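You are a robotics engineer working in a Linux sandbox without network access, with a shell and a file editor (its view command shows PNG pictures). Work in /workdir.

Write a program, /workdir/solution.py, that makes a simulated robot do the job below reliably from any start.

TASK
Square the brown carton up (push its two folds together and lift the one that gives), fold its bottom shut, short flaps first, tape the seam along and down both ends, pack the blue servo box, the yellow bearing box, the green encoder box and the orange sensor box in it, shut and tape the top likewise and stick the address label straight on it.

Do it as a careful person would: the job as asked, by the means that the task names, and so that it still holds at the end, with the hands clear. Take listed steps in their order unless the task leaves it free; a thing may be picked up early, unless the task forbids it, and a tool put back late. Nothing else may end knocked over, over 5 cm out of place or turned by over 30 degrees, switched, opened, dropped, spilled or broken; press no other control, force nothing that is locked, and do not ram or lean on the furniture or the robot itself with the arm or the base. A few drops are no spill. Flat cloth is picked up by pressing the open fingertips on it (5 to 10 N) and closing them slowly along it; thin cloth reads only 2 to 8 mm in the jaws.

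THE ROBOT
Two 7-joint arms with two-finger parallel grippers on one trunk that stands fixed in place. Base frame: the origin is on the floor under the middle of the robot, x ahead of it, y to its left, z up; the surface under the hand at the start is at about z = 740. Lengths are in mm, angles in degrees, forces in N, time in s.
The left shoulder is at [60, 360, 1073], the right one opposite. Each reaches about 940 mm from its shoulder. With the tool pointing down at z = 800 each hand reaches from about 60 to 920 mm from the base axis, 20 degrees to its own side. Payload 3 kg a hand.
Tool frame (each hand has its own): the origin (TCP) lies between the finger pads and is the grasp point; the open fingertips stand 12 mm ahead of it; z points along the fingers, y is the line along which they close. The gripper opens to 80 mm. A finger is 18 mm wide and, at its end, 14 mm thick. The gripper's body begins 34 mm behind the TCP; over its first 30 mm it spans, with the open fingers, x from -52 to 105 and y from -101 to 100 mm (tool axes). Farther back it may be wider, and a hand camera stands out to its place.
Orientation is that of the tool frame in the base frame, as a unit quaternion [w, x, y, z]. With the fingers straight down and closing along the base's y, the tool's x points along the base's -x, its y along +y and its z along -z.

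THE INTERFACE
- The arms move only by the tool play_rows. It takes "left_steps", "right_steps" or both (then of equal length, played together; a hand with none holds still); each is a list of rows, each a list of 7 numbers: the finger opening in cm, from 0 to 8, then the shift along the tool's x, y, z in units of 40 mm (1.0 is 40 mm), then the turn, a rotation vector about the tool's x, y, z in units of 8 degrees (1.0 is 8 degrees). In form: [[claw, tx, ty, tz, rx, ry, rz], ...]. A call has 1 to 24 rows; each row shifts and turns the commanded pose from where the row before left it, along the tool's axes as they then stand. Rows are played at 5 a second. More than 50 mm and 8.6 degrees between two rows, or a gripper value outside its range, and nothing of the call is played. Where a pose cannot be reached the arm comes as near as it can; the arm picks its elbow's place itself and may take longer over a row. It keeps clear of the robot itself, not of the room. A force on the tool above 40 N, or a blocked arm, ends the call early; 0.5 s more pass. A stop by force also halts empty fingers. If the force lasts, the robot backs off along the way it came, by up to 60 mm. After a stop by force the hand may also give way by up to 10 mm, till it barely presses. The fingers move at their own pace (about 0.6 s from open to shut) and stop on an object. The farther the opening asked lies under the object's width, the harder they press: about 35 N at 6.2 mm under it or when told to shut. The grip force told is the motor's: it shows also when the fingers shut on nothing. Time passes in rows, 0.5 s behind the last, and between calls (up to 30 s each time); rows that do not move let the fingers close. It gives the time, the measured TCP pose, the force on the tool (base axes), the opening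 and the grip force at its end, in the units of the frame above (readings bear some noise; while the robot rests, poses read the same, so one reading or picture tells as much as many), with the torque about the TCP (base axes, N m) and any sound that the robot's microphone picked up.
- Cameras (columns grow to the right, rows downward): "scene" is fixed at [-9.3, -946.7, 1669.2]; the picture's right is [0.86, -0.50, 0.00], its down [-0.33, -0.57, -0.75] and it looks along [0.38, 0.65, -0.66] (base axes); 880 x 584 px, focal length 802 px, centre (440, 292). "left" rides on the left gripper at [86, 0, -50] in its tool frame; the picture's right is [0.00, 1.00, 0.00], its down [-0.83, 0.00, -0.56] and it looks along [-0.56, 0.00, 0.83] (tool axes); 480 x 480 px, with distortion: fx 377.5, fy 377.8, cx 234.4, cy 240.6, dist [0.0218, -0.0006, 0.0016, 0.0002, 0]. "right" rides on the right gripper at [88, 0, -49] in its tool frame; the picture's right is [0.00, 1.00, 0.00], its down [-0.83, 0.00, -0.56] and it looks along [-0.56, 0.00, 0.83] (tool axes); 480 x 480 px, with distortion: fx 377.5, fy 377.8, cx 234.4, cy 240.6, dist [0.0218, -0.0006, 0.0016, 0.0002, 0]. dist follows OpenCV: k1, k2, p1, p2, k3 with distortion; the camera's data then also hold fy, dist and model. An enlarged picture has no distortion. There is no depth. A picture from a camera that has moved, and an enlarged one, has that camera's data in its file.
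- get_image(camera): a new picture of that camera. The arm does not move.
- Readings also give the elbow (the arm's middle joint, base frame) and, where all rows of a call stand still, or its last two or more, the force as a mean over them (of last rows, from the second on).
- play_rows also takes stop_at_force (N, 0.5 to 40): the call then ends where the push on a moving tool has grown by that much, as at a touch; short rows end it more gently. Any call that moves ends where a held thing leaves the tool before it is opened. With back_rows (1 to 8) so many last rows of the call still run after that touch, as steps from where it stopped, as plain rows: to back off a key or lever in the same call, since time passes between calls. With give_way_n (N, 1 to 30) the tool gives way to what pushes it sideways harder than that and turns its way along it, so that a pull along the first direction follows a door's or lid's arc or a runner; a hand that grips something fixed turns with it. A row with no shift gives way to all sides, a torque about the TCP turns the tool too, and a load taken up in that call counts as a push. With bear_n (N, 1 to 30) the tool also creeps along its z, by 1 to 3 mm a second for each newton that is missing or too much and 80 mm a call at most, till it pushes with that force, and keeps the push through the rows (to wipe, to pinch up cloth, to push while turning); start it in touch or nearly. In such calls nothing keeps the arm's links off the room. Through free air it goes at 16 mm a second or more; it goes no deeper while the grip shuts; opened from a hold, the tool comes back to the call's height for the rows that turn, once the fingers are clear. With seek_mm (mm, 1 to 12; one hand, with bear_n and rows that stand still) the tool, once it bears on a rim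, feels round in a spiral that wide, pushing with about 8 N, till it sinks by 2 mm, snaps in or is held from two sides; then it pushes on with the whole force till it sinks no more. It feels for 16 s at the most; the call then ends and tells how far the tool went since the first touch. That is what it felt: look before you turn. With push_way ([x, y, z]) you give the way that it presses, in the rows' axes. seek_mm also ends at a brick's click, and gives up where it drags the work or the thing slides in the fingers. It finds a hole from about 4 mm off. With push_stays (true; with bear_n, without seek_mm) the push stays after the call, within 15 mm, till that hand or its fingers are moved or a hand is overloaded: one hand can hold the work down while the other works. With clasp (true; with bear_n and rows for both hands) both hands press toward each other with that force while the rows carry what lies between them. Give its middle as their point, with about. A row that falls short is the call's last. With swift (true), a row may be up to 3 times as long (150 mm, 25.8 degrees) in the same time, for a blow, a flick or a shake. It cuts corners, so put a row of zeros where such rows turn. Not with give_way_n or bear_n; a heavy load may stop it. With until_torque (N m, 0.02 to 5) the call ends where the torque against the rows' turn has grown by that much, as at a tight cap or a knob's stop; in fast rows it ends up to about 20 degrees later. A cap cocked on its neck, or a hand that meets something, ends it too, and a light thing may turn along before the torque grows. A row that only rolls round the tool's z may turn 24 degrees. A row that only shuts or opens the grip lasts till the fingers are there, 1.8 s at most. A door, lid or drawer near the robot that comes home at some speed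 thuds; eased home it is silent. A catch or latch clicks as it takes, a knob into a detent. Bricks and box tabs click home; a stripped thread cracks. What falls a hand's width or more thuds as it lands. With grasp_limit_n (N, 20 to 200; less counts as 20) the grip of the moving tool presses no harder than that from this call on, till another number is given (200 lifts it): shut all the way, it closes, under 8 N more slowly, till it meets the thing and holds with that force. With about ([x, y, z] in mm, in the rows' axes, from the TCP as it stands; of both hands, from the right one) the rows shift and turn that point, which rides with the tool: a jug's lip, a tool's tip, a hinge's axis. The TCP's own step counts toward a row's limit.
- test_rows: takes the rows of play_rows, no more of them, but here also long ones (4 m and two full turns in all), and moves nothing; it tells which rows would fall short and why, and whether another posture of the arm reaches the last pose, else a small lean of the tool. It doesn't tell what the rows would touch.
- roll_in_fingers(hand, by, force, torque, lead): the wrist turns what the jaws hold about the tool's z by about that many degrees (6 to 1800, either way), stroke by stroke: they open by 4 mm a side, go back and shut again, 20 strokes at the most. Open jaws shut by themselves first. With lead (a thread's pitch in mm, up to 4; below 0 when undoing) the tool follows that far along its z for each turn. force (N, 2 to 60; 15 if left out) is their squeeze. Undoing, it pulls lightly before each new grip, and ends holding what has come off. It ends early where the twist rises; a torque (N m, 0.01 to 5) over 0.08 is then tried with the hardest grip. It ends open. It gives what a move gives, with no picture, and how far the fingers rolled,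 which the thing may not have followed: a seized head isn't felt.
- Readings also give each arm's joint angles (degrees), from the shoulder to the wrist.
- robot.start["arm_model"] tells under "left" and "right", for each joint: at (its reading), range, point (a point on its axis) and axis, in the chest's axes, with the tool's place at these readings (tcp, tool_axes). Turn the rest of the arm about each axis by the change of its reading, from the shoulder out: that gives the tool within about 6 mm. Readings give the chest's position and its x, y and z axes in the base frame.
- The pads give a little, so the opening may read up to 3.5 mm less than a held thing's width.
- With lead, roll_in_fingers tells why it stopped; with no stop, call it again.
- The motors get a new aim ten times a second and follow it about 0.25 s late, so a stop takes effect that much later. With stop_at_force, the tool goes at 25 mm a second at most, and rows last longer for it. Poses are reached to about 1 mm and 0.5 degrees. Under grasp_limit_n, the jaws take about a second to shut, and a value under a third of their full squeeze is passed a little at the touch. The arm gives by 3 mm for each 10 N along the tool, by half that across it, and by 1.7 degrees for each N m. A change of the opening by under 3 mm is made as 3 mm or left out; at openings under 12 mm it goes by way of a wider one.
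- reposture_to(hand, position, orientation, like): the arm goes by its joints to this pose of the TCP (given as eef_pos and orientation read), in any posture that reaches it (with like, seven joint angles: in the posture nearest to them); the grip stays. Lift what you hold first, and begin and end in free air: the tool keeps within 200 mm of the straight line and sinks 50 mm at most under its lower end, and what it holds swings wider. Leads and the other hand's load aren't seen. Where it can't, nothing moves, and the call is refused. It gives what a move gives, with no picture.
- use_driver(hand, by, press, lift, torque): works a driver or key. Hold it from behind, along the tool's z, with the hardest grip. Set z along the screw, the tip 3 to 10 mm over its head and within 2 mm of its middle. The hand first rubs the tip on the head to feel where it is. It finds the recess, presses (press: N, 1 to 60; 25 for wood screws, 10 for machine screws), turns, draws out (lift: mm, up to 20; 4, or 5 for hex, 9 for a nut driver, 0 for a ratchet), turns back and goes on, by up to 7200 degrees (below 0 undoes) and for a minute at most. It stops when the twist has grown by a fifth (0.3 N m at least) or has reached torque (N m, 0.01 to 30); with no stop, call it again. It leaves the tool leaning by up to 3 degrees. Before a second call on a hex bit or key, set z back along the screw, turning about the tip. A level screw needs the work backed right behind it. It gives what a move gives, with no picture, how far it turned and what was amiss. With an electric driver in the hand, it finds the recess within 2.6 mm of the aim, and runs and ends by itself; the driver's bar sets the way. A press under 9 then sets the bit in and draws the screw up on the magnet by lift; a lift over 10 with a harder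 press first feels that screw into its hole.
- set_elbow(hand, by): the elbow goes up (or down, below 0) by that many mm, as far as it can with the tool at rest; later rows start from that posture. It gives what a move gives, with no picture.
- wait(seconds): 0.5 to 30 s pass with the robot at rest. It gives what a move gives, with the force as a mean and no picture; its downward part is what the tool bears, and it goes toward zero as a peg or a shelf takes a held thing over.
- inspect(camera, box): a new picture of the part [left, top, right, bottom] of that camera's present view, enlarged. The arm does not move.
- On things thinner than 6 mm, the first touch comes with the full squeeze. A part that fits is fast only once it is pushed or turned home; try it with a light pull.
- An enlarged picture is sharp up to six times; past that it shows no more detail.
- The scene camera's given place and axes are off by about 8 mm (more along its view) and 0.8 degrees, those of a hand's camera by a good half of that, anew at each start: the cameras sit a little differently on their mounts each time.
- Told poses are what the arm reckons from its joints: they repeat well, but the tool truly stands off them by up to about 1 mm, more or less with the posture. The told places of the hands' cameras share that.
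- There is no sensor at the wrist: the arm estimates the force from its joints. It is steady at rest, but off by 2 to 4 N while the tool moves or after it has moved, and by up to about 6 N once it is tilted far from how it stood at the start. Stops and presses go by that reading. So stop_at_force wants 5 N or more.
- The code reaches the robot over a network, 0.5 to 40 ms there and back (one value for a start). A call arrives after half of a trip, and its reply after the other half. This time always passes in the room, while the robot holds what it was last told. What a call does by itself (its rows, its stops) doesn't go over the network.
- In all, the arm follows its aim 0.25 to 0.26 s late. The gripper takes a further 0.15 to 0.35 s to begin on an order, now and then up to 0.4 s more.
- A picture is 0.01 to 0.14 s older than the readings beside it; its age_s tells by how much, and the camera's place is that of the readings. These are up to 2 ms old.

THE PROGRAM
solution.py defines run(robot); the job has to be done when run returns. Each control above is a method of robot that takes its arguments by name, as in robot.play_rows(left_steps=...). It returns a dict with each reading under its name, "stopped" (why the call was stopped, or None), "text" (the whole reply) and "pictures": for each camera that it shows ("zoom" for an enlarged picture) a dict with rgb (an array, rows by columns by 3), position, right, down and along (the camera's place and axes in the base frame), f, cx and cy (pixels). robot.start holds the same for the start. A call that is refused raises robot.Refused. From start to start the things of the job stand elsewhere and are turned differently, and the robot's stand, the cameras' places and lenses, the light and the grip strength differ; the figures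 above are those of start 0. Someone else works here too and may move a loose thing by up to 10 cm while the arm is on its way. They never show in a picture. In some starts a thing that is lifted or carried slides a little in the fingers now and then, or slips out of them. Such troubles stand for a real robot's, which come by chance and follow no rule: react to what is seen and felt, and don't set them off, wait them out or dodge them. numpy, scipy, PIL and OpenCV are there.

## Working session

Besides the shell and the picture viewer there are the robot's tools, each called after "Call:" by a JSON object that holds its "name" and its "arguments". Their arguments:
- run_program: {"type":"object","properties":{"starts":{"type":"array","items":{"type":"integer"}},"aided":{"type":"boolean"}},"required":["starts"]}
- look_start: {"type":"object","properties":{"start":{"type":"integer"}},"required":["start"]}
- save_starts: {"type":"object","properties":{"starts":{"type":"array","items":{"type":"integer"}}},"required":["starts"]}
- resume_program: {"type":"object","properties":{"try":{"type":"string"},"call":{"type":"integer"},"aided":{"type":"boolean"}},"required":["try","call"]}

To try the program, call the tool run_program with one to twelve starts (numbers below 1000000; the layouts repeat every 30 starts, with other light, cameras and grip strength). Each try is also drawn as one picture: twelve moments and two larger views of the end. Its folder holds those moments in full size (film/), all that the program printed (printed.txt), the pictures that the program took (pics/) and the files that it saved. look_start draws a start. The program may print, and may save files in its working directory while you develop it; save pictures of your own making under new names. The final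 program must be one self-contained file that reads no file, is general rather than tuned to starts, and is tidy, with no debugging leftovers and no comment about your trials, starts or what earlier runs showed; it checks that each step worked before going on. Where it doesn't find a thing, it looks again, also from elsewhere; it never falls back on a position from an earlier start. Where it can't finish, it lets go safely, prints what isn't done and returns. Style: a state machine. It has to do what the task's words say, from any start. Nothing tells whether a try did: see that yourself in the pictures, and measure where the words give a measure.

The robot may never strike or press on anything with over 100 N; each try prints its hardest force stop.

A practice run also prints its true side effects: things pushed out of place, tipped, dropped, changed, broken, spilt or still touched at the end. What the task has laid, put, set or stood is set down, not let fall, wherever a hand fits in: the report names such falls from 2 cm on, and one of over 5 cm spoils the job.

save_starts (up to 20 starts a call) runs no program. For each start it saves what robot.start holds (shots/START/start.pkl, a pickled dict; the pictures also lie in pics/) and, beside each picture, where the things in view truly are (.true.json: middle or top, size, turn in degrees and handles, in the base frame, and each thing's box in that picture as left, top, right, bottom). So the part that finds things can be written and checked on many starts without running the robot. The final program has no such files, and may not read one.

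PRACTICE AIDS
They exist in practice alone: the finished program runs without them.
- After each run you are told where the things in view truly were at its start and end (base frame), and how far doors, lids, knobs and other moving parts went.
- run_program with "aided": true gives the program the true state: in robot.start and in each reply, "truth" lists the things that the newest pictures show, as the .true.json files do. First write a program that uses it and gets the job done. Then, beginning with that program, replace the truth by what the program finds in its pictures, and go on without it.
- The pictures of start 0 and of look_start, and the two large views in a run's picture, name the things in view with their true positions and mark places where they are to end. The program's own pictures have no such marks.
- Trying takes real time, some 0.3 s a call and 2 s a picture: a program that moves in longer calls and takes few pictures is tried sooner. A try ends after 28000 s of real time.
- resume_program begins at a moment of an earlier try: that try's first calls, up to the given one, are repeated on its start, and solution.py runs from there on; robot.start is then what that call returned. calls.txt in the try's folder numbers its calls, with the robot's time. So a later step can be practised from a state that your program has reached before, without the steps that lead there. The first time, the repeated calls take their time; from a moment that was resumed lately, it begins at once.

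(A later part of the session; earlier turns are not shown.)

```bash
cd /workdir && cat src/sight.py
```

```text
# ---------------------------------------------------------------- cameras

class View:
    """A hand camera's picture, with the camera's place put right by its mount error."""

    def __init__(self, picture, mount=np.zeros(6)):
        self.picture = picture
        self.rgb = np.asarray(picture["rgb"], np.uint8)
        self.focal = vec(picture["f"], picture.get("fy", picture["f"]))
        self.middle = vec(picture["cx"], picture["cy"])
        self.dist = vec(*picture.get("dist", [0] * 5))
        self.place(mount)

    def place(self, mount):
        told = np.column_stack([self.picture[axis] for axis in ("right", "down", "along")])
        self.axes = told @ Rotation.from_rotvec(np.radians(mount[3:])).as_matrix()
        self.eye = vec(*self.picture["position"]) + told @ mount[:3]

    def project(self, points):
        q = (points - self.eye) @ self.axes
        xy = np.clip(q[..., :2] / np.maximum(q[..., 2:], 1), -2, 2)
        k1, k2, p1, p2, _ = self.dist
        r2 = (xy * xy).sum(-1, keepdims=True)
        skew = 2 * (xy @ vec(p2, p1))[..., None]
        return (xy * (1 + r2 * (k1 + r2 * k2) + skew) + r2 * vec(p2, p1)) * self.focal + self.middle

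    def bearings(self, pixels):
        """Unit rays through pixels, in the camera's axes."""
        matrix = np.array([[self.focal[0], 0, self.middle[0]], [0, self.focal[1], self.middle[1]], [0, 0, 1]])
        xy = cv2.undistortPoints(np.array(pixels, float).reshape(-1, 1, 2), matrix, self.dist).reshape(-1, 2)
        rays = np.column_stack([xy, np.ones(len(xy))])
        return rays / np.linalg.norm(rays, axis=1, keepdims=True)

    def on_level(self, pixels, z):
        rays = self.bearings(pixels) @ self.axes.T
        return self.eye + rays * (z - self.eye[2]) / np.minimum(rays[:, 2:], -1e-3)

    def clear(self, pixels):
        """Which pixels lie in the picture and off the fingers."""
        u, v = pixels[..., 0], pixels[..., 1]
        return (u > 4) & (u < 475) & (v > 4) & (v < 475) & ((v < 335) | (abs(u - 237) < 105))


def mount_errors(views):
    """How each camera sits off its told place, from features that several views share.

    views: pairs of a hand and a View. Gives a shift and a turn in the camera's axes for each hand.
    """
    sift = cv2.SIFT_create(contrastThreshold=0.02, enable_precise_upscale=True)
    features = []
    for _, view in views:
        keys, marks = sift.detectAndCompute(cv2.cvtColor(view.rgb, cv2.COLOR_RGB2GRAY), None)
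        pixels = np.array([key.pt for key in keys])
        keep = view.clear(pixels)
        features.append((view.bearings(pixels[keep]), marks[keep]))
    pairs = []
    for i in range(len(views)):
        for j in range(i):
            found = cv2.BFMatcher().knnMatch(features[i][1], features[j][1], k=2)
            good = [a for a, b in found if a.distance < 0.75 * b.distance]
            pairs.append((i, j, features[i][0][[m.queryIdx for m in good]], features[j][0][[m.trainIdx for m in good]]))

    def misses(mounts):
        for hand, view in views:
            view.place(mounts.reshape(2, 6)[HANDS.index(hand)])
        out = []
        for i, j, rays_i, rays_j in pairs:
            a, b = views[i][1], views[j][1]
            base = unit(b.eye - a.eye)
            normal_a, normal_b = np.cross(base, rays_i @ a.axes.T), np.cross(base, rays_j @ b.axes.T)
            size = np.sqrt((normal_a ** 2).sum(1) + (normal_b ** 2).sum(1))
            out.append((normal_a * (rays_j @ b.axes.T)).sum(1) / size * a.focal[0])
        return np.concatenate(out)

    spread = np.tile([3, 3, 3, 0.3, 0.3, 0.3], 2)
    mounts = np.zeros(12)
    for scale in (8, 3, 1, 0.6, 0.6):
        weight = 1 / (1 + (misses(mounts) / scale) ** 2)
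        mounts = least_squares(lambda m: np.r_[misses(m) * weight / max(scale, 2), m / spread], mounts).x
    agreeing = int((abs(misses(mounts)) < 1).sum())
    return dict(zip(HANDS, mounts.reshape(2, 6))), agreeing


# ---------------------------------------------------------------- the things

SHORT_HINGE, LONG_HINGE, LID = 47.5, 51.0, 53.0    # heights over the middle of the walls
END, SIDE = 112.0, 82.0                            # from the middle to the short and the long walls
SURE, LIKELY = 0.5, 0.36                           # shares of a shape's edges that show in the pictures
BOX_SIZES = {"blue": (70, 45, 40), "yellow": (52, 52, 28), "green": (62, 42, 34), "orange": (48, 48, 36)}


@dataclass
class Carton:
    """The carton as seen. stance is "lying" (flat too), "bottom up", "on end" or "upright".

    Lying, heading runs from its left fold to its right one and shear is its walls' angle.
    Standing, heading runs along the seam and flaps are the angles of the upper flaps, 0 when
    straight and 90 when shut: the short ones ahead and behind, the long ones left and right.
    """
    stance: str
    x: float
    y: float
    heading: float
    shear: float = 90.0
    flaps: tuple = (0.0, 0.0, 0.0, 0.0)

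    @property
    def centre(self):
        height = {"lying": 3 + 80 * sind(self.shear), "bottom up": 131, "on end": 114, "upright": 52.5}
        return vec(self.x, self.y, TABLE + height[self.stance])

    def point(self, ahead, left, up):
        return self.centre + way(self.heading) * ahead + way(self.heading + 90) * left + Z * up

    def near(self, station, distance, angle):
        x, y, heading = station
        return math.hypot(self.x - x, self.y - y) < distance and abs(wrap(self.heading - heading)) < angle

    def moved(self, x, y, turn):
        return replace(self, x=self.x + x, y=self.y + y, heading=self.heading + turn)

    def with_flap(self, which, angle):
        return replace(self, flaps=(*self.flaps[:which], angle, *self.flaps[which + 1:]))

    def shape(self):
        """The outer faces of the walls and flaps, and their edges."""
        ahead, left = way(self.heading), way(self.heading + 90)
        length, width, tube, lower = {
            "lying": (ahead, ahead * cosd(self.shear) + Z * sind(self.shear), left, 0),
            "on end": (Z, left, ahead, 90),
            "bottom up": (ahead, left, Z, 0),
            "upright": (ahead, left, Z, 90)}[self.stance]
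        panels, edges = [], []
        for i, upper in enumerate(self.flaps):
            along, half, toward, hinge = (width, 80, length, SHORT_HINGE) if i < 2 else (length, 110, width, LONG_HINGE)
            toward = toward * (1, -1)[i % 2]
            out = unit(toward - along * (toward @ along))
            middle = self.centre + toward * (190 - half) + out * 2
            span = along * (half + 3.5 * sind(self.shear))
            corner = middle + out * 1.5 - span - tube * hinge
            panels.append((corner, 2 * span, 2 * hinge * tube))
            if i >= 2:
                edges += [(p, p + 2 * hinge * tube) for p in (corner, corner + 2 * span)]
            for end, angle in ((tube, upper), (-tube, lower)):
                flap = (end * cosd(angle) - out * sind(angle)) * 80.5
                root = middle + end * hinge + (out * cosd(angle) + end * sind(angle)) * 1.5
                a, b = root - along * (half - 1), root + along * (half - 1)
                panels.append((a, b - a, flap))
                edges += [(a, a + flap), (b, b + flap), (a + flap, b + flap)] + [(a, b)] * int(abs(angle) > 25)
        return panels, edges


@dataclass
class Box:
    """A box as it lies: size runs along its heading, across it and up."""
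    centre: np.ndarray
    heading: float
    size: tuple



# ---------------------------------------------------------------- fitting outlines

class Outlines:
    """For each pixel of a view and each of 12 directions, how far off the nearest edge of that direction is."""

    def __init__(self, view):
        self.view = view
        light = cv2.GaussianBlur(np.log(view.rgb.astype(np.float32) + 12), (0, 0), 0.9)
        tint = light - light.mean(2, keepdims=True)
        layers = np.dstack([light.mean(2), 1.5 * cv2.GaussianBlur(tint, (0, 0), 0.8)])
        dx, dy = (cv2.Sobel(layers, cv2.CV_32F, *order) / 8 for order in ((1, 0), (0, 1)))
        across = np.arctan2(2 * (dx * dy).sum(2), (dx * dx - dy * dy).sum(2)) / 2
        strength = np.sqrt((dx * dx + dy * dy).sum(2))
        slopes = [np.clip(strength * f(across) * 20000, -2e4, 2e4).astype(np.int16) for f in (np.cos, np.sin)]
        edges = cv2.Canny(*slopes, 300, 560, L2gradient=True) > 0
        self.distance = np.array([cv2.distanceTransform(
            (~edges | (abs(wrap(np.degrees(across) + 90 - 15 * k, 180)) > 17)).astype(np.uint8), cv2.DIST_L2, 5)
            for k in range(12)])

    def support(self, points, tangents, blur):
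        """From 0 to 1, how well the picture shows edges at these points. Points out of sight get 0.3."""
        pixels = self.view.project(points)
        run = self.view.project(points + tangents) - pixels
        k = np.rint(np.degrees(np.arctan2(run[..., 1], run[..., 0])) / 15).astype(int) % 12
        u, v = np.moveaxis(np.clip(pixels, 0, 478), -1, 0)
        i, j = v.astype(int), u.astype(int)
        upper, lower = (self.distance[k, row, j] * (j + 1 - u) + self.distance[k, row, j + 1] * (u - j) for row in (i, i + 1))
        distance = upper * (i + 1 - v) + lower * (v - i)
        return np.where(self.view.clear(pixels), 1 / (1 + (distance / blur) ** 2), 0.3)


def seen_edges(shape, eye, spacing):
    """Points on those edges of a shape that none of its panels hides from the eye, and their directions.

    shape: the panels, each as a corner and two sides, and the edges, each as its two ends.
    """
    panels, edges = (np.array(part) for part in shape)
    points, tangents = [], []
    for a, b in edges:
        count = max(1, round(np.linalg.norm(b - a) / spacing))
        points.append(a + (b - a) * (np.arange(count)[:, None] + 0.5) / count)
        tangents.append(np.tile(unit(b - a), (count, 1)))
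    points, tangents = np.concatenate(points), np.concatenate(tangents)
    into = np.linalg.inv(np.stack([panels[:, 1], panels[:, 2], np.cross(panels[:, 1], panels[:, 2])], axis=2))
    start = np.einsum("pij,npj->npi", into, points[:, None] - panels[:, 0])
    rays = (eye - points) / np.linalg.norm(eye - points, axis=1, keepdims=True)
    rays = np.einsum("pij,nj->npi", into, rays)
    reach = -start[..., 2] / (rays[..., 2] + 1e-15)
    hit = start[..., :2] + rays[..., :2] * reach[..., None]
    hidden = ((reach > 1) & (abs(hit - 0.5) < 0.5).all(2)).any(1)
    return points[~hidden], tangents[~hidden]


def evidence(outlines, shape, blur=1.5):
    """How much speaks for a shape, in mm of edge, and the share of its edges that show."""
    support = np.concatenate([each.support(*seen_edges(shape, each.view.eye, 4), blur) for each in outlines])
    return 4 * (support - 0.3).sum(), support.mean()


def best_moves(outlines, shape, middle, step, reach, swing, count=1):
    """Tries a shape at a grid of level shifts and of turns about its middle. Gives the best, as (x, y, turn)."""
    size = np.linalg.norm(np.array(shape[1]) - middle, axis=2).max()
    shifts = np.arange(-(reach // step), reach // step + 1) * step
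    turns = np.linspace(-swing, swing, 2 * math.ceil(math.radians(swing) * size * 0.6 / step) + 1)
    grid = np.stack(np.meshgrid(shifts, shifts, [0], indexing="ij"), axis=-1)
    score = np.zeros((len(turns), len(shifts), len(shifts)))
    for each in outlines:
        points, tangents = seen_edges(shape, each.view.eye, min(4 + 2.5 * step, size / 5))
        blur = max(1.5, 0.7 * step * each.view.focal[0] / np.linalg.norm(middle - each.view.eye))
        for i, turn in enumerate(turns):
            r = rot(Z, turn)
            score[i] += each.support(middle + (points - middle) @ r.T + grid, tangents @ r.T, blur).sum(-1)
    peaks = np.argwhere(score == maximum_filter(score, 3))
    peaks = sorted(peaks, key=lambda at: -score[tuple(at)])[:count]
    return [(shifts[j], shifts[k], turns[i]) for i, j, k in peaks]


def fitted(outlines, thing, steps):
    """The thing, moved by ever finer steps till its edges lie best on those of the pictures."""
    for step in steps:
        swing = math.degrees(4 * step / np.linalg.norm(np.array(thing.shape()[1]) - thing.centre, axis=2).max())
        thing = thing.moved(*best_moves(outlines, thing.shape(), thing.centre, step, 3 * step, swing)[0])
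    return thing


def find_carton(views, guesses):
    """The carton that explains the pictures best. The first guess is tried where it stands; failing that,
    all are searched for."""
    outlines = [Outlines(view) for view in views]

    def worth(carton):
        return evidence(outlines, carton.shape())[0]

    def refined(carton):
        expected = carton.flaps
        for steps in ((3, 1.5), (1, 0.4)):
            carton = fitted(outlines, carton, steps)
            if carton.stance == "lying" and carton.shear > 3:
                carton = max((replace(carton, shear=max(2, carton.shear + d)) for d in range(-8, 9)), key=worth)
            elif carton.stance in ("bottom up", "upright"):
                for i in (2, 3, 0, 1):
                    angles = range(-70, 91, 2) if steps[0] > 1 else np.arange(-3, 4) + min(carton.flaps[i], 87)
                    carton = max((carton.with_flap(i, angle) for angle in angles),
                                 key=lambda c: worth(c) - min(abs(c.flaps[i] - expected[i]), 25))
        return carton

    found = [refined(guesses[0])]
    if evidence(outlines, found[0].shape())[1] < SURE:
        rough = [fitted(outlines, guess.moved(*move), (3, 1.5)) for guess in guesses
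                 for move in best_moves(outlines, guess.shape(), guess.centre, 8, 128, 36, count=3)]
        found += map(refined, sorted(rough, key=worth)[-3:])
    best = max(found, key=worth)
    return best if evidence(outlines, best.shape())[1] > LIKELY else None
```

```bash
cd /workdir && cat src/job.py | head -270
```

```text
# ---------------------------------------------------------------- the job

FLAT_STATION = (440, -210, -90)
BOTTOM_STATION = (440, -213, 90)
TAPE_STATION = (458, -178, 32)
PACK_STATION = (440, -205, 0)
ROLLER = vec(235, -34, 0)     # the gun's roller, from the middle of its handle; x runs along the handle
GUN_NOSE = vec(246, -34, -26)
GUN_GRIP = (vec(58, 0, 0), tilted(-X, -10))
SIGN = {"left": 1, "right": -1}
PARK = {"left": (vec(400, 450, 1120), down(0)), "right": (vec(430, -520, 1120), down(0))}


class Job:
    """A state machine. Each state looks; it passes on if its aim is met, else it acts and looks again."""

    TRIES = 4

    def __init__(self, robot):
        self.arms = Arms(robot)
        self.mounts = {hand: np.zeros(6) for hand in HANDS}
        self.carton = Carton("lying", *FLAT_STATION, shear=2)
        self.fresh = False
        self.end = "bottom"
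        self.packed = {}
        self.gun_home = None
        self.state = "calibrate"

    def run(self):
        state, tries = self.state, {}
        while state != "done":
            self.enter(state)
            try:
                following = getattr(self, state)()
            except Trouble as trouble:
                print(f"{state}: {trouble}")
                self.recover()
                following = state
            if following == state:
                self.fresh = False
                key = (state, self.end, len(self.packed))
                tries[key] = tries.get(key, 0) + 1
                if tries[key] > self.TRIES:
                    print(f"Not done: '{state}' ({self.end} of the carton) and all that follows it.")
                    break
            state = following
        self.recover()

    def enter(self, state):
        pass

    def recover(self):
        self.fresh = False
        for hand in HANDS:
            p, r = self.arms.aim[hand]
            try:
                self.arms.go(hand, (at_height(p, max(p[2], 1060)), r), step=20)
            except Trouble:
                pass

    # ------------------------------------------------------------ looking

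    def view(self, hand):
        return View(self.arms.picture(hand), self.mounts[hand])

    def look(self, hand, eye, target, yaw=None):
        self.arms.go(hand, looking(eye, target, yaw), rest=1)
        return self.view(hand)

    def park(self, hand):
        self.arms.go(hand, PARK[hand])
        self.arms.settle(hand, PARK[hand])

    def see_carton(self, *others):
        """Looks at the carton from both sides. It is expected as self.carton or as one of the others."""
        if not self.fresh:
            middle = self.carton.centre
            eye_z = max(1160, middle[2] + 350)
            for hand in HANDS:
                self.arms.settle(hand, looking(at_height(middle, eye_z) + vec(-70, 290, 0) * SIGN[hand], middle))
            seen = find_carton([self.view(hand) for hand in HANDS], [self.carton, *others])
            if seen is None:
                raise Trouble("the carton is not to be seen")
            self.carton, self.fresh = seen, True
        return self.carton

    def calibrate(self):
        self.arms.both(lambda h: (at_height(self.arms.aim[h][0] - X * 30, 1100), down(0)), [()])
        self.arms.both(PARK.get, [()])
        spot, views = vec(440, 120, 770), []
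        for hand in HANDS:
            s = SIGN[hand]
            for eye, yaw in ((vec(400, 120, 1120), 0), (vec(470, 120 + s * 110, 1080), -80 * s),
                             (vec(290, 120 + s * 40, 1030), -10 * s), (vec(470, 120 - s * 60, 1150), 70 * s)):
                views.append((hand, self.look(hand, eye, spot, yaw)))
            self.park(hand)
        self.mounts, agreeing = mount_errors(views)
        return "slide_flat" if agreeing > 200 else "calibrate"

    # ------------------------------------------------------------ squaring up

    def slide_flat(self):
        """Drags the flat carton under the open fingertips to where both hands have room."""
        carton = self.see_carton()
        if carton.near(FLAT_STATION, 12, 5):
            return "square"
        x, y, heading = FLAT_STATION
        press, start = TABLE + 22, down(carton.heading + 90)
        self.arms.go("right", (at_height(carton.centre, press + 40), start, 80))
        self.arms.go("right", (at_height(carton.centre, press + 10), start), step=15)
        self.arms.go("right", (at_height(carton.centre, press), start), step=2.5)
        self.arms.go("right", (vec(x, y, press), down(heading + 90)), step=10, turn=3)
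        self.arms.shift("right", Z * 100)
        self.carton = replace(carton, x=x, y=y, heading=heading)
        return "slide_flat"

    def square(self):
        """Squeezes the folds till the right one lifts, and bends the walls past square so that they stay."""
        carton = self.see_carton()
        if carton.shear > 83:
            return "stand_bottom_up"
        arms, u = self.arms, way(carton.heading)

        def travel(shear):
            """The left fingers' lean and travel, and the left fold's: the hand's body nudges the rising wall."""
            lean, slide = np.interp(shear, [50, 75], [0, 14]), np.interp(shear, [20, 70], [0, 95])
            nudge = max(43 * cosd(lean) - z * sind(lean) - (z * cosd(lean) + 43 * sind(lean)) * cosd(shear) / sind(shear)
                        for z in (69, 107))
            return lean, slide, slide + max(nudge, 0)

        first = max(carton.shear, 2)
        origin = at_height(carton.centre, TABLE) - u * (110 + 80 * cosd(first) + travel(first)[2])

        def pushing(hand, shear, gap=None, lift=0):
            lean, slide, fold = travel(shear)
            squeeze = np.interp(shear, [8, 20, 40], [19, 10, 5]) if gap is None else -gap
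            if hand == "left":
                point = origin + u * (slide + 0.6 * squeeze) + Z * (2.5 + 20 * sind(lean) + lift)
                return (*placed(point, tilted(-u, -lean), TIP_FAR_EDGE), 60)
            point = origin + u * (220 + fold + 160 * cosd(shear) - 0.4 * squeeze) + Z * (6.4 + 160 * sind(shear) + lift)
            return (*placed(point, tilted(u, np.interp(shear, [30, 90], [8, 48])), vec(-9, 0, 2)), 60)

        arms.settle("right", pushing("right", first, 25, 250), [-30, 0, 30, 150, 60, 40, -120])
        arms.both(pushing, [(first, 25, 70)])
        arms.both(pushing, [(first, 25, 12)], step=20)
        arms.trim()
        arms.both(pushing, [(first, 5)], step=6)
        arms.both(pushing, [(first,)], step=10, rest=1)
        for shears in ((4, 6, 8, 12, 20), (30, 40, 50, 60, 70, 80, 90, 97)):
            if shears[-1] > first:
                arms.both(pushing, [(s,) for s in shears if s > first], step=10, turn=4, rest=1)
            if np.linalg.norm(arms.force("right")) > 22:
                arms.both(pushing, [(s,) for s in shears[::-1]] + [(first, 25)], step=10)
                raise Trouble("the fold did not give")
        p, r = arms.aim["left"]
        arms.go("left", (p - u * 30 + Z * 10, r), (p - u * 90 + Z * 170, r), (vec(450, 130, 1050), r))
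        p, r = arms.aim["right"]

        def arc(shear):
            return p + 160 * (u * (cosd(shear) - cosd(101)) + Z * (sind(shear) - sind(101))), r

        arms.go("right", *map(arc, (110, 120, 128, 134, 137)), step=12, rest=2)
        arms.wait(8)
        arms.go("right", *map(arc, (128, 120, 110, 100, 93)), step=12, rest=1)
        arms.shift("right", u * 15 + Z * 60)
        x, y, _ = origin + u * (110 + travel(97)[2])
        self.carton = replace(carton, x=x, y=y, shear=90)
        return "square"

    # ------------------------------------------------------------ moving the carton

    def clasp_and_turn(self, start, goal, axes, contact, turn, hands, height):
        """Takes the carton between the fingertips of both hands, lifts it, turns it and sets it down.

        axes: the heading from the right hand to the left one, at the start and at the end.
        contact: how far ahead of the carton's middle and above it the fingertips press.
        turn: about the line between the hands; above 0, the top goes away from the robot.
        hands: half their distance, their tilts, their roll at the start and their opening.
        height: that of the carton's middle, by how much of the turn is done.
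        """
        half, tilts, roll, opening = hands

        def clasping(hand, done, z, gap=0):
            axis = way(axes[0] + (axes[1] - axes[0]) * done)
            inward, swing, tilt = -SIGN[hand] * axis, rot(axis, turn * done), tilts[HANDS.index(hand)]
            middle = at_height(start.centre + (goal.centre - start.centre) * done, z)
            middle += swing @ (np.cross(axis, Z) * contact[0] + Z * contact[1])
            r = swing @ rot(axis, roll) @ frame(inward * cosd(tilt) - Z * sind(tilt), Z)
            return (*placed(middle - inward * (half + gap), r, TIP_CAMERA_EDGE), opening)

        arms, z0, z1 = self.arms, start.centre[2], goal.centre[2]
        for hand in HANDS:
            arms.settle(hand, clasping(hand, 0, z0 + 190, 50), [0, 10, 10 * SIGN[hand], 135, 95 * SIGN[hand], 85, roll])
        arms.both(clasping, [(0, z0 + 60, 25), (0, z0, 14)])
        arms.both(clasping, [(0, z0)], step=6, rest=2)
        self.carton = goal
        arms.both(clasping, [(done, height(done)) for done in np.linspace(0, 1, 13)], step=10, turn=3)
        arms.both(clasping, [(1, z1)], step=5, rest=2)
        arms.both(clasping, [(1, z1, 11)], step=5, rest=1)
        arms.both(clasping, [(1, z1 + 40, 13), (1, z1 + 180, 60)])

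    def stand_bottom_up(self):
        carton = self.see_carton()
        if carton.stance == "bottom up":
            return "fold_short_flaps"
        self.clasp_and_turn(carton, Carton("bottom up", *BOTTOM_STATION), (carton.heading + 180, 90), (-22, 48), 90,
                            (109.5, (0, 0), -15, 26), lambda done: np.interp(done, [0, 0.08, 0.92, 1], [853, 910, 910, 900]))
        return "stand_bottom_up"

    def stand_upright(self):
        """Turns the carton over in two quarter turns, by way of its end."""
        carton = self.see_carton()
        if carton.stance == "upright":
            return "spread_long_flaps"
        x, y, heading = PACK_STATION
        axes = (carton.heading + 90, heading + 90)
        if carton.stance == "bottom up":
            self.clasp_and_turn(carton, Carton("on end", x - 10, y, heading), axes, (28, 15), -90, (78.5, (11, 0), 65, 50),
                                lambda done: TABLE + 12 + 131 * cosd(90 * done) + 114 * sind(90 * done))
        else:
            self.clasp_and_turn(carton, Carton("upright", x, y, heading), axes, (35, 25), -90, (78.5, (10, 10), 70, 30),
                                lambda done: TABLE + 12 + 114 * cosd(90 * done) + 53 * sind(90 * done))
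        return "stand_upright"

    def steer(self):
        """Slides the carton to the taping place by a flap that still stands straight."""
        carton = self.see_carton()
        if carton.near(TAPE_STATION, 12, 4):
            return "fold_long_flaps" if self.end == "bottom" else "fold_short_flaps"
        x, y, heading = TAPE_STATION
        side, radius, rim = (-90, SIDE, LONG_HINGE + 81) if self.end == "bottom" else (0, END, SHORT_HINGE + 80)

        def pinching(done, lift=0):
            now = carton.heading + (heading - carton.heading) * done + side
            middle = carton.centre + vec(x - carton.x, y - carton.y, 0) * done
            return middle + way(now) * radius + Z * (rim - 14 + lift), down(now + 90)

        self.arms.go("right", (*pinching(0, 60), 50))
        self.arms.go("right", pinching(0), step=20)
        self.arms.grip("right", 0)
        self.arms.go("right", *map(pinching, np.linspace(0, 1, 8)), step=9, turn=3, rest=2)
        self.arms.grip("right", 50)
        self.arms.shift("right", Z * 70)
        self.carton = replace(carton, x=x, y=y, heading=heading)
        return "steer"

    # ------------------------------------------------------------ flaps

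    def fold_short_flaps(self):
        """Bends the short flaps well past shut, so that they spring back no further than that."""
        carton = self.see_carton()
        standing = [i for i in (0, 1) if carton.flaps[i] < 82]
        if not standing:
            return "steer" if self.end == "bottom" else "fold_long_flaps"
        flaps = list(carton.flaps)
        if self.end == "bottom":
            self.push_both_short_flaps(carton)
            flaps[:2] = 88, 88
        else:
            self.push_short_flap(carton, (1, -1)[standing[0]])
            flaps[standing[0]] = 88
        self.carton = replace(carton, flaps=tuple(flaps))
        return "fold_short_flaps"

    def push_both_short_flaps(self, carton):
        """The empty carton would slide from one hand, so both push, each with its inner finger."""
        def pushing(hand, inward, up):
            return carton.point(SIGN[hand] * (164 - inward), 0, SHORT_HINGE + 12 + up), down(carton.heading - 90), 80
```

```bash
cd /workdir && cat src/job.py | tail -n +271
```

```text
        self.arms.both(pushing, [(-30, 120), (-15, 50)])
        self.arms.both(pushing, [(10, 48), (28, 30), (34, 4), (30, -25)], step=10, rest=1)
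        self.arms.wait(6)
        self.arms.both(pushing, [(25, 10), (10, 30), (-10, 50)], step=10)
        self.arms.both(pushing, [(-20, 110)])

    def push_short_flap(self, carton, end):
        r = tilted(way(carton.heading + 90), 10)

        def pushing(inward, up):
            return (*placed(carton.point(end * (END - inward), 0, SHORT_HINGE + up), r, TIP_FAR_EDGE), 0)

        self.arms.go("right", PARK["right"])
        self.arms.go("left", pushing(-35, 140), pushing(-25, 72))
        path = [(-14, 72), (5, 70), (28, 58), (46, 32), (54, 4), (52, -15), (40, -36)]
        self.arms.go("left", *[pushing(*point) for point in path], step=10, rest=1)
        self.arms.wait(5)
        self.arms.go("left", *[pushing(*point) for point in ((49, -24), (56, -8), (58, 10))], step=12)
        self.arms.go("left", pushing(58, 140))

    def fold_long_flaps(self):
        """Presses both long flaps shut for a while; they spring back about half way."""
        carton = self.see_carton()
        if min(carton.flaps[2:]) > 36:
            return "tape"
        lean = 22

        def pushing(hand, radius, angle, gap=2, back=0):
            out = way(carton.heading + 90) * SIGN[hand]

            def ray(a):
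                return Z * cosd(a) - out * sind(a)

            reach = ray(angle) * radius if angle >= -lean else ray(angle) * 81 - ray(-lean) * (81 - radius)
            point = carton.point(0, SIDE * SIGN[hand], LONG_HINGE) + reach + gap * ray(angle - 90) + back * ray(-lean)
            return (*placed(point, tilted(out, -lean), TIP_FAR_EDGE if angle < 68 else TIP_CAMERA_EDGE), 70)

        first = min(carton.flaps[2:]) - 16
        self.arms.both(pushing, [(62, first, 2, 100)])
        self.arms.both(pushing, [(62, first)], step=20)
        angles = [a for a in (-55, -40, -22, 0, 15, 30, 45, 60, 75, 90) if a > first + 6]
        path = [(np.interp(a, [0, 60, 75, 90], [62, 48, 34, 30]), a) for a in angles]
        self.arms.both(pushing, path + [(30, 90, -4)], step=10, rest=1)
        self.arms.wait(4)
        self.arms.both(pushing, [(35, 70), (50, 45), (60, 20, 10), (60, 0, 20, 80)], step=15)
        self.carton = replace(carton, flaps=(88, 88, 50, 50))
        return "fold_long_flaps"

    def spread_long_flaps(self):
        """Bends the long flaps outward, which makes room for a hand in the carton."""
        carton = self.see_carton()
        if max(carton.flaps[2:]) < -42:
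            return "pack"

        def pushing(hand, radius, angle, gap=1.5):
            out = way(carton.heading + 90) * SIGN[hand]
            point = carton.point(0, SIGN[hand] * (SIDE + radius * sind(angle) - gap * cosd(angle)),
                                 LONG_HINGE + radius * cosd(angle) + gap * sind(angle))
            return (*placed(point, tilted(out, -15), TIP_CAMERA_EDGE if angle < 50 else TIP_FAR_EDGE), 70)

        self.arms.both(pushing, [(140, 0, 16), (60, 0, 16)])
        self.arms.both(pushing, [(60, angle) for angle in (0, 15, 30, 45, 60, 75, 92)], step=10, rest=1)
        self.arms.wait(3)
        self.arms.both(pushing, [(60, 65), (60, 40), (70, 20, 10), (130, 0, 0)], step=15)
        self.carton = replace(carton, flaps=(0, 0, -52, -52))
        return "spread_long_flaps"

    # ------------------------------------------------------------ taping

    def tape(self):
        carton = self.see_carton()
        if min(carton.flaps[2:]) > 80:
            if self.end == "top":
                return "label"
            self.end = "top"
            return "stand_upright"
        self.take_gun()
        self.run_gun(carton)
        self.put_gun()
        self.see_ends(carton)
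        self.carton = replace(carton, flaps=(90, 90, 90, 90))
        return "tape"

    def at_gun(self, handle, heading, pitch=0, lift=0):
        """The hand's pose on the gun, which lies at handle and is tipped up on its nose by pitch."""
        axes = rot(Z, heading)
        nose, axes = handle + axes @ GUN_NOSE + Z * lift, axes @ rot(Y, pitch)
        return nose + axes @ (GUN_GRIP[0] - GUN_NOSE), axes @ GUN_GRIP[1]

    def take_gun(self):
        """Tips the gun up on its nose before lifting it: held flat, it would droop in the jaws."""
        gun = find_gun(self.look("right", vec(360, -530, 1120), vec(430, -530, 770), 0))
        self.gun_home = self.gun_home or gun
        self.arms.settle("right", self.at_gun(*gun, 0, 220), [-45, 0, 35, 150, 60, 40, -70])
        self.arms.go("right", (*self.at_gun(*gun, 0, 45), 42))
        self.arms.go("right", self.at_gun(*gun), step=15)
        self.arms.grip("right", 0)
        self.arms.go("right", *[self.at_gun(*gun, pitch) for pitch in range(5, 61, 5)], step=20)
        self.view("right")
        self.arms.go("right", self.at_gun(*gun, 60, 200), step=20)
        self.view("right")

    def put_gun(self):
        gun = self.gun_home
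        self.arms.go("right", self.at_gun(*gun, 60, 220), self.at_gun(*gun, 60, 20), step=30)
        self.arms.go("right", self.at_gun(*gun, 60, 1), step=8)
        self.arms.go("right", *[self.at_gun(*gun, pitch, 1) for pitch in (*range(55, 0, -5), 2, 0)], step=20, rest=1)
        self.arms.grip("right", 42)
        self.arms.go("right", self.at_gun(*gun, 10, 10), self.at_gun(*gun, 30, 180))

    def run_gun(self, carton):
        """Rolls the tape up the far end, along the seam and down the near end, while the left hand holds the flaps."""
        arms, lid = self.arms, carton.point(0, 0, LID)
        toward, left = -way(carton.heading), way(carton.heading + 90)

        def rolling(along, up, lean, aside=0):
            shaft = -Z * cosd(lean) - toward * sind(lean)
            axes = frame(-left, shaft)
            return lid + toward * along + Z * up - left * aside + axes @ (GUN_GRIP[0] - ROLLER), axes @ GUN_GRIP[1]

        def roll(*path, step=6):
            arms.go("right", *[rolling(*point) for point in path], step=step, turn=4, rest=1)
            self.rolled(lid, toward)

        clear = rolling(-140, 110, 10, 130)
        arms.go("right", clear)
        arms.settle("right", clear, [-35, 30, 36, 95, 57, 100, 55])
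        hold, r = lid + toward * 92 + Z * 12, tilted(toward, -8)
        arms.settle("left", (hold + Z * 150 + left * 60, r), [55, 25, -15, 105, 10, 55, 80])
        arms.go("left", (hold + Z * 110, r, 56), (hold + Z * 65, r))
        arms.go("left", (hold - Z * 6, r), step=10, rest=2)
        arms.go("right", rolling(-140, 70, 10), rolling(-138, 20, 10))
        roll((-132, -50, 10), step=15)
        roll((-115, -50, 10))
        roll((-115, -5, 10))
        roll((-117, 3, 12), (-115, 8, 18), (-110, 10, 23), (-95, 10, 23))
        arms.shift("left", Z * 30, step=10)
        hold, r = lid + left * 63, tilted(left, -32)
        arms.go("left", (hold + Z * 60 + left * 40, r, 40), placed(hold + Z * 15, r, TIP_CAMERA_EDGE))
        arms.go("left", placed(hold - Z * 8, r, TIP_CAMERA_EDGE), step=6, rest=2)
        roll((-70, 10, 25), (-25, 10, 32), step=8)
        arms.settle("right", arms.aim["right"], [-5, 0, -3, 138, 57, 105, 0])
        roll((0, 10, 35), (108, 10, 38), step=8)
        roll((114, 10, 40), (120, 7, 43), (123, 3, 46), (123, -4, 48))
        roll((119, -10, 49), (116, -20, 49))
        roll((116, -64, 49))
        roll((133, -60, 44))
        arms.shift("left", Z * 25, step=15)
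        arms.go("left", (hold + Z * 150 + left * 60, tilted(left, 5)))
        roll((150, -40, 35), (160, 0, 25), (160, 40, 20), (160, 80, 10))

    def see_ends(self, carton):
        views = []
        for hand in HANDS:
            self.arms.settle(hand, looking(carton.point(215 * SIGN[hand], 110 * SIGN[hand], 290), carton.point(90 * SIGN[hand], 0, 40)))
            views.append(self.view(hand))
        return views

    def rolled(self, lid, toward):
        pass

    # ------------------------------------------------------------ packing

    def pack(self):
        plan = (("green", "left", 180, None), ("blue", "right", 0, None), ("yellow", "right", 0, "blue"),
                ("orange", "left", 180, "green"))
        for name, hand, turn, under in plan:
            if name not in self.packed:
                self.pack_box(name, hand, turn, under)
                return "pack"
        return "steer"

    def pack_box(self, name, hand, turn, under):
        arms, carton = self.arms, self.carton
        self.park("left" if hand == "right" else "right")
        arms.settle(hand, looking(vec(350, 140, 1090), vec(400, 140, 770), 0))
        box = find_box([self.view(hand)], name)
        side = way(box.heading + 90 + turn)
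        width, height = box.size[1 if turn % 180 else 0], box.size[2]
        depth = min(4, height - 28)
        grasp, r = box.centre + Z * (height / 2 - depth), tilted(side, 35)
        out = way(carton.heading + 90) * SIGN[hand]
        arms.go(hand, (grasp + Z * 60, r, width + 22))
        arms.go(hand, (grasp, r), step=12, rest=1)
        arms.grip(hand, 0, limit=25)
        arms.go(hand, (grasp + Z * 60, r), step=20)
        self.view(hand)
        column = carton.point(0, 39 * SIGN[hand], 0)
        floor = self.packed[under] if under else TABLE + (7.5 if width > 56 else 3.5)
        r = tilted(out, 35)
        arms.go(hand, (at_height(grasp, 980), tilted(unit(side + out), 35)), (at_height(column, 980), r))
        down_at = floor + height - depth
        arms.go(hand, (at_height(column, down_at + 14), r), step=15, rest=1)
        arms.go(hand, (at_height(column, down_at - 4), r), step=3, stop_at_force=7)
        arms.grip(hand, width + 12)
        arms.go(hand, (at_height(column, 990), r), step=15)
        self.packed[name] = floor + height
        self.look(hand, carton.point(-20, 110 * SIGN[hand], 330), carton.centre, -90 * SIGN[hand])

    # ------------------------------------------------------------ the label

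    def label(self):
        arms, carton = self.arms, self.see_carton()
        self.park("left")
        centre, heading = find_label(self.look("right", vec(450, 100, 1080), vec(560, 110, 815), 0))

        def pinching(tip, ahead, pitch, opening=0):
            r = frame(ahead * cosd(pitch) - Z * sind(pitch), np.cross(ahead, Z))
            return placed(tip + (ahead * sind(pitch) + Z * cosd(pitch)) * opening / 2, r, TIP)

        ahead = way(heading)
        p, r = pinching(centre - ahead * 22.5 + Z * 5, ahead, 42)
        back = -r[:, 2]
        arms.go("right", (vec(450, -50, 1080), down(90)), (p + back * 60 + Z * 100, r, 40), (p + back * 40, r))
        arms.go("right", (p, r), step=10, rest=1)
        arms.grip("right", 0)
        arms.go("right", (p + back * 10 + Z * 15, r), (p + back * 25 + Z * 40, r), (p + back * 40 + Z * 60, r), step=5)
        self.view("right")
        ahead, edge = way(carton.heading), carton.point(35, -53, LID)

        def laying(behind, up, opening=0):
            return (*pinching(edge - ahead * behind + Z * up, ahead, 70, opening), opening)

        arms.go("right", (at_height(arms.aim["right"][0], 1000), r), laying(20, 130))
        self.view("right")
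        arms.go("right", laying(20, 75), step=20)
        arms.go("right", laying(19, 55), laying(30, 49), laying(40, 40), laying(48, 27), laying(53, 12), step=5, rest=1)
        arms.go("right", laying(53, 12, 20), step=5, rest=3)
        arms.go("right", laying(60, 12, 20), laying(70, 14, 20), laying(70, 60, 20), step=5)
        r = down(carton.heading + 90)
        middle = carton.point(0, -53, LID + 12)
        for opening in (0, 44):
            arms.go("right", (middle + Z * 20, r, opening), step=20, rest=2)
            arms.go("right", (middle - Z * 2.5, r), step=6, rest=2)
            arms.go("right", (middle + Z * 20, r), step=12)
        self.look("right", carton.point(0, -40, 350), carton.point(0, 0, LID), carton.heading + 90)
        return "done"


def run(robot):
    Job(robot).run()
```

```bash
cd /workdir && cat src/devhead.py src/devtail.py off.py mk.sh rs.py lg.sh; ls runs | tail -30; ls cal shots
```

```text
# ======== DEV overlay (logging, dumps) ========
import builtins, pickle, time, traceback
np.set_printoptions(precision=1,suppress=True,linewidth=200)
def log(*a):
    with open('log.txt','a') as f: builtins.print(*a,file=f)
DEV=dict(n=0,tag='',truth={},calls=0,verbose=True)
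def note_truth(r):
    if r.get('truth'):
        DEV['truth']={t['name'].replace('brown carton ',''):t for t in r['truth']}
def flapstate():
    t=DEV['truth']
    return ' '.join(''.join(w[0] for w in n.split())+'=%g'%t[n]['now'] for n in sorted(t) if 'now' in t[n] and abs(t[n]['now'])>.5)
_play,_settle,_grip=Arms.play,Arms.settle,Arms.grip
def _line(s,hs,what):
    note_truth(s.reply)
    for k in s.reply:
        if 'joints allow' not in k and not k.startswith(('left_','right_','chest','hardest')) and k not in('clock','stopped','text','pictures','truth','stops so far'): log('  ??',k,str(s.reply[k])[:200])
    if s.reply['stopped']: log('  stopped:',s.reply['stopped'][:200])
    fr=traceback.extract_stack()[:-2]
    who=[f for f in fr if f.name not in('go','both','shift','play','<lambda>')][-1]
    for h in hs:
        p,R=s.pose(h)
        log('%.1f'%s.reply['clock'],'%s:%d'%(who.name,who.lineno),what+h[0],np.round(s.aim[h][0]).astype(int),'e',p-s.aim[h][0],'F',s.force(h),'op',s.opening(h),*(['gf',s.reply[h+'_gripper_force']] if what=='G' else []),'q',np.round(s.reply[h+'_joint angles']).astype(int).tolist())
def play(s,paths,*a,**k):
    try: return _play(s,paths,*a,**k)
    finally: _line(s,paths,'')
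def settle(s,h,*a,**k):
    try: return _settle(s,h,*a,**k)
    finally: _line(s,[h],'S')
def grip(s,h,*a,**k):
    try: return _grip(s,h,*a,**k)
    finally: _line(s,[h],'G')
def picture(s,hand):
    r=s.robot.get_image(camera=hand); pic=r['pictures'][hand]; note_truth(r)
    DEV['n']+=1
    meta={k:v for k,v in pic.items() if k!='rgb'}
    with open('v%03d.pkl'%DEV['n'],'wb') as f:
        pickle.dump(dict(meta=meta,png=cv2.imencode('.png',pic['rgb'])[1].tobytes(),hand=hand,tag=DEV['tag'],truth=r.get('truth'),pose=s.pose(hand),opening=s.opening(hand),other=s.pose([h for h in HANDS if h!=hand][0])),f)
    return pic
Arms.play,Arms.settle,Arms.grip,Arms.picture=play,settle,grip,picture

class Counting:
    def __init__(s,robot): s.robot=robot; s.start=robot.start; s.Refused=robot.Refused
    def __getattr__(s,name):
        f=getattr(s.robot,name)
        def call(**k):
            r=f(**k); DEV['calls']+=1
            if 'left_eef_pos' in r: DEV['moved']=DEV['calls']
            return r
        return call
USE_TRUTH=dict(carton=1,gun=1,box=1,label=1)
_view=Job.view
def view(s,hand):
    v=_view(s,hand); v.T=dict(DEV['truth']); v.n=DEV['n']; return v
Job.view=view
def enter(s,state):
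    DEV['tag']='calib' if state=='calibrate' else state+'/'+s.end; DEV['k']=DEV.get('k',0)+1
    log('== #%d'%DEV['k'],state,s.end,'t=%.0f'%s.arms.reply['clock'],'heard:',s.arms.heard[-80:]); s.arms.heard=''
    with open('state%03d.pkl'%DEV['k'],'wb') as f: pickle.dump(dict(job={k:(v.__dict__ if hasattr(v,'stance') else v) for k,v in s.__dict__.items() if k!='arms'},state=state,aim=s.arms.aim,jaws=s.arms.jaws,call=DEV.get('moved',0),n=DEV['n'],k=DEV['k']),f)
    if state+'/'+s.end==globals().get('STOP_AT'): raise StopHere
class StopHere(Exception): pass
def run(robot):
    job=Job(Counting(robot))
    if 'RESUME' in globals():
        import base64
        d=pickle.loads(base64.b64decode(RESUME)); job.__dict__.update(d['job']); job.carton=Carton(**job.carton); job.fresh=False
        job.arms.aim,job.arms.jaws=d['aim'],d['jaws']; DEV.update(calls=d['call'],moved=d['call'],n=d['n'],k=d['k']-1); job.state=globals().get('FORCE_STATE',d['state'])
    try: globals().get('experiment',Job.run)(job)
    except StopHere: pass
Job.enter=enter
def rolled(s,lid,toward):
    a=s.arms; p,R=a.pose('right'); ro=p+R@GUN_GRIP[1].T@(ROLLER-GUN_GRIP[0])-lid; F=a.force('right')
    log('   roller %.1f %.1f'%(ro@toward,ro[2]),'F s %.1f z %.1f'%(F@toward,F[2]),'T %.2f'%(a.torque('right')@np.cross(Z,toward)),'op',a.opening('right'),'FL',a.force('left'),flapstate())
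Job.rolled=rolled
def merged(views):
    T={}
    for v in views: T.update(v.T)
    return T
def true_carton(T,guess):
    P=lambda n: vec(*T[n]['pivot'])
    parts={n:t for n,t in T.items() if 'pivot' in t}
    k=T.get('brown carton')
    for end,stance in (('bottom','bottom up'),('top','upright')):
        fl={n.split()[0]:t for n,t in parts.items() if end+' flap' in n}
        zc=Carton(stance,0,0,0).centre[2]
        if len(fl)>=2 and all(abs(t['pivot'][2]-zc-49)<9 for t in fl.values()):
            pv={n:at_height(t['pivot'],0) for n,t in fl.items()}
            if 'front' in fl and 'back' in fl: c=(pv['front']+pv['back'])/2; h=heading_of(pv['front']-pv['back'])+90
            if 'left' in fl and 'right' in fl: c=(pv['left']+pv['right'])/2; h=heading_of(pv['left']-pv['right'])
            h=wrap(h-45,180)+45; ang=[90.]*4
            for n,t in fl.items():
                d=pv[n]-c; ang[int(np.argmax([d@way(h),-d@way(h),d@way(h+90),-d@way(h+90)]))]=t['now']
            return Carton(stance,c[0],c[1],h,90,tuple(ang))
    if 'right wall' in parts and abs(T['right wall']['axis'][2])<.2:
        w=-vec(*T['right wall']['axis']); u=np.cross(w,Z); sh=T['right wall']['now']
        if abs(P('right wall')[2]-743)<6 and abs(wrap(heading_of(u)+90))<50:
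            if sh<10 and 'back wall' in T: u=unit(at_height(P('back wall')-P('right wall'),0))
            c=P('right wall')+unit(u)*(80*cosd(sh)-110); return Carton('lying',c[0],c[1],heading_of(u),sh)
    if k and abs(k['centre'][2]-854)<6:
        for n in('front bottom flap','back bottom flap'):
            pass
        w=[n for n in parts if n.endswith('wall')]; a=vec(*T[w[0]]['axis']); h=wrap(heading_of(a),180); kc=vec(*k['centre']); n=way(h+90)
        c=kc+n*82*np.sign((vec(*T[w[0]]['centre'])-kc)@n); return Carton('on end',c[0],c[1],h)
    log('  no truth',{n:(t.get('pivot'),t.get('now')) for n,t in parts.items()},k)
def fmt(c): return c and '%s %.1f %.1f h%.1f s%.1f %s'%(c.stance,c.x,c.y,c.heading,c.shear,np.round(c.flaps).astype(int).tolist())
_find_carton=globals().get('find_carton')
def find_carton(views,guesses):
    T=merged(views); t=true_carton(T,guesses[0]) if T else None
    with open('c%03d.pkl'%views[-1].n,'wb') as f: pickle.dump(dict(views=[v.n for v in views],guesses=[g.__dict__ for g in guesses],truth=t and t.__dict__),f)
    seen=_find_carton(views,guesses) if _find_carton else None
    log('  CARTON v%d'%views[-1].n,'guess',fmt(guesses[0]),'| true',fmt(t),'| seen',fmt(seen))
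    return t if USE_TRUTH['carton'] else seen
def find_gun(view):
    g=view.T['red tape gun']; log('  GUN',g['centre'],g['yaw'],g['handles']); return vec(*g['centre'])-93.5*way(g['yaw'])-17.5*way(g['yaw']+90),g['yaw']
def find_box(views,name):
    t=[v for n,v in merged(views).items() if n.startswith(name)][0]; log('  BOX',name,t['centre'],t['yaw'],t['tilt']); return Box(vec(*t['centre']),t['yaw'],BOX_SIZES[name])
def find_label(view):
    t=view.T['address label']; log('  LABEL',t['centre'],t['yaw']); return vec(*t['centre']),t['yaw']+90

_recover=Job.recover
def recover(s):
    if s.fresh is not None and DEV['tag'].split('/')[0] in ABORT_IN: s.view('left'); s.view('right'); raise StopHere
    _recover(s)
ABORT_IN=('tape','pack','label'); Job.recover=recover
# offline helpers: load the program's parts and dumped views
import pickle,glob,sys,os,time
import numpy as np, cv2
np.set_printoptions(precision=1,suppress=True,linewidth=200)
exec(open('/workdir/src/core.py').read()+open('/workdir/src/sight.py').read(),globals())
def load(run):
    d=sorted(glob.glob('/workdir/runs/'+run+'*'))[0]; out=[]
    for f in sorted(glob.glob(d+'/v*.pkl')):
        v=pickle.load(open(f,'rb')); v['pic']=dict(v['meta'],rgb=cv2.imdecode(np.frombuffer(v['png'],np.uint8),1)); v['file']=f
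        v['T']={t['name'].replace('brown carton ',''):t for t in v['truth'] or []}; out.append(v)
    return out
def mounts_of(run,vs=None):
    d=sorted(glob.glob('/workdir/runs/'+run+'*'))[0]; f='/workdir/cal/%s.pkl'%d.split('_')[-1]
    if not os.path.exists(f):
        os.makedirs('/workdir/cal',exist_ok=True)
        pickle.dump(mount_errors([(v['hand'],View(v['pic'])) for v in (vs or load(run)) if v['tag']=='calib'])[0],open(f,'wb'))
    return pickle.load(open(f,'rb'))
def views(run):
    vs=load(run); m=mounts_of(run,vs)
    for v in vs: v['view']=View(v['pic'],m[v['hand']])
    return vs
def ortho(view,o,ex,ey,xr,yr,res=0.5,grid=10):
    xs=np.arange(xr[0],xr[1],res); ys=np.arange(yr[1],yr[0],-res)
    P=np.array(o,float)+xs[None,:,None]*np.array(ex,float)+ys[:,None,None]*np.array(ey,float)
    uv=view.project(P).astype(np.float32); im=cv2.remap(view.rgb,uv[...,0],uv[...,1],cv2.INTER_CUBIC)
    if grid:
        ov=im.copy()
        for g in range(int(np.ceil(xr[0]/grid))*grid,int(xr[1]),grid):
            c=int(round((g-xr[0])/res)); cv2.line(ov,(c,0),(c,im.shape[0]),(0,255,255) if g%50==0 else (255,255,255),1)
        for g in range(int(np.ceil(yr[0]/grid))*grid,int(yr[1]),grid):
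            c=int(round((yr[1]-g)/res)); cv2.line(ov,(0,c),(im.shape[1],c),(0,255,255) if g%50==0 else (255,255,255),1)
        im=cv2.addWeighted(ov,.3,im,.7,0)
        for g in range(int(np.ceil(xr[0]/50))*50,int(xr[1]),50): cv2.putText(im,str(g),(int((g-xr[0])/res),12),0,.45,(255,255,0),1)
        for g in range(int(np.ceil(yr[0]/50))*50,int(yr[1]),50): cv2.putText(im,str(g),(0,int((yr[1]-g)/res)),0,.45,(255,255,0),1)
    return im
def show(ims,cols=3,w=None,f='/workdir/m.png'):
    if w: ims=[cv2.resize(i,(w,int(i.shape[0]*w/i.shape[1])),interpolation=cv2.INTER_AREA if w<i.shape[1] else cv2.INTER_CUBIC) for i in ims]
    H=max(i.shape[0] for i in ims); W=max(i.shape[1] for i in ims); M=np.zeros((H*((len(ims)+cols-1)//cols),W*min(cols,len(ims)),3),np.uint8)
    for k,i in enumerate(ims): M[k//cols*H:k//cols*H+i.shape[0],k%cols*W:k%cols*W+i.shape[1]]=i
    cv2.imwrite(f,M[...,::-1])
def cases(pat):
    for d in sorted(glob.glob('/workdir/runs/'+pat+'*')):
        name=os.path.basename(d); cs=sorted(glob.glob(d+'/c[0-9]*.pkl'))
        if not cs: continue
        vs={int(v['file'][-7:-4]):v for v in views(name)}
        for f in cs:
            c=pickle.load(open(f,'rb'))
            yield name+'/'+f[-7:-4],[vs[i]['view'] for i in c['views']],[Carton(**g) for g in c['guesses']],c['truth'] and Carton(**c['truth'])
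def fmt(c): return c and '%s %.1f %.1f h%.1f s%.0f %s'%(c.stance,c.x,c.y,c.heading,c.shear,np.round(c.flaps).astype(int).tolist())
def draw(view,shape,edges=True,zoom=1):
    O=Outlines(view); im=view.rgb.copy()
    if edges: im[O.distance.min(0)==0]=(255,255,255)
    im=cv2.resize(im,None,fx=zoom,fy=zoom,interpolation=cv2.INTER_NEAREST if edges else cv2.INTER_CUBIC)
    P,T=seen_edges(shape,view.eye,6); S=O.support(P,T,1.5)
    for (u,v),s in zip((view.project(P)+.5)*zoom-.5,S): cv2.circle(im,(int(round(u)),int(round(v))),1,(0,255,0) if s>.4 else (255,0,0),-1)
    return np.ascontiguousarray(np.rot90(im,2))
#!/bin/bash
# mk.sh exp : core+sight+job+dev overlay+experiment ; mk.sh dev : full job with logging ; mk.sh final
cd /workdir/src; touch sight.py job.py devtail.py
case "$1" in
 final) cat core.py sight.py job.py > ../solution.py;;
 dev) cat core.py sight.py job.py devhead.py devtail.py > ../solution.py;;
 *) cat core.py sight.py job.py devhead.py devtail.py exp.py > ../solution.py;;
esac
python3 -m py_compile ../solution.py
# rs.py run k [STOP_AT] [FORCE_STATE]: build a dev solution that resumes at state #k of a run
import sys,glob,pickle,base64,os,subprocess
d=glob.glob('/workdir/runs/'+sys.argv[1]+'*')[0]; raw=open(d+'/state%03d.pkl'%int(sys.argv[2]),'rb').read(); st=pickle.loads(raw)
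subprocess.run(['/workdir/mk.sh',os.environ.get('MK','dev')])
with open('/workdir/solution.py','a') as f:
    f.write('\nRESUME=%r\n'%base64.b64encode(raw).decode())
    if len(sys.argv)>3 and sys.argv[3]: f.write('STOP_AT=%r\n'%sys.argv[3])
    if len(sys.argv)>4: f.write('FORCE_STATE=%r\n'%sys.argv[4])
print('try',os.path.basename(d),'call',st['call'],st['state'])
#!/bin/bash
# lg.sh [run prefix] : the main lines of a log
d=$(ls -d /workdir/runs/${1}* | tail -1); echo $d; grep -E '^==|^  [A-Za-z?]|^   roller' $d/log.txt | cut -c1-${2:-170}; tail -n 8 $d/printed.txt | cut -c1-250
039_start0
040_start0
041_start0
042_start0
043_start0
044_start0
045_start0
046_start0
047_start0
048_start0
049_start1
050_start16
050_start2
050_start3
050_start4
050_start7
051_start1
052_start1
052_start2
052_start3
053_start1
054_start1
055_start1
056_start1
057_start4
057_start5
057_start6
057_start7
057_start8
057_start9
cal:
start1.pkl
start2.pkl
start3.pkl
start6.pkl

shots:
0
1
10
11
12
13
14
15
16
17
18
19
2
20
21
22
23
24
25
26
27
28
29
3
4
5
6
7
8
9
```

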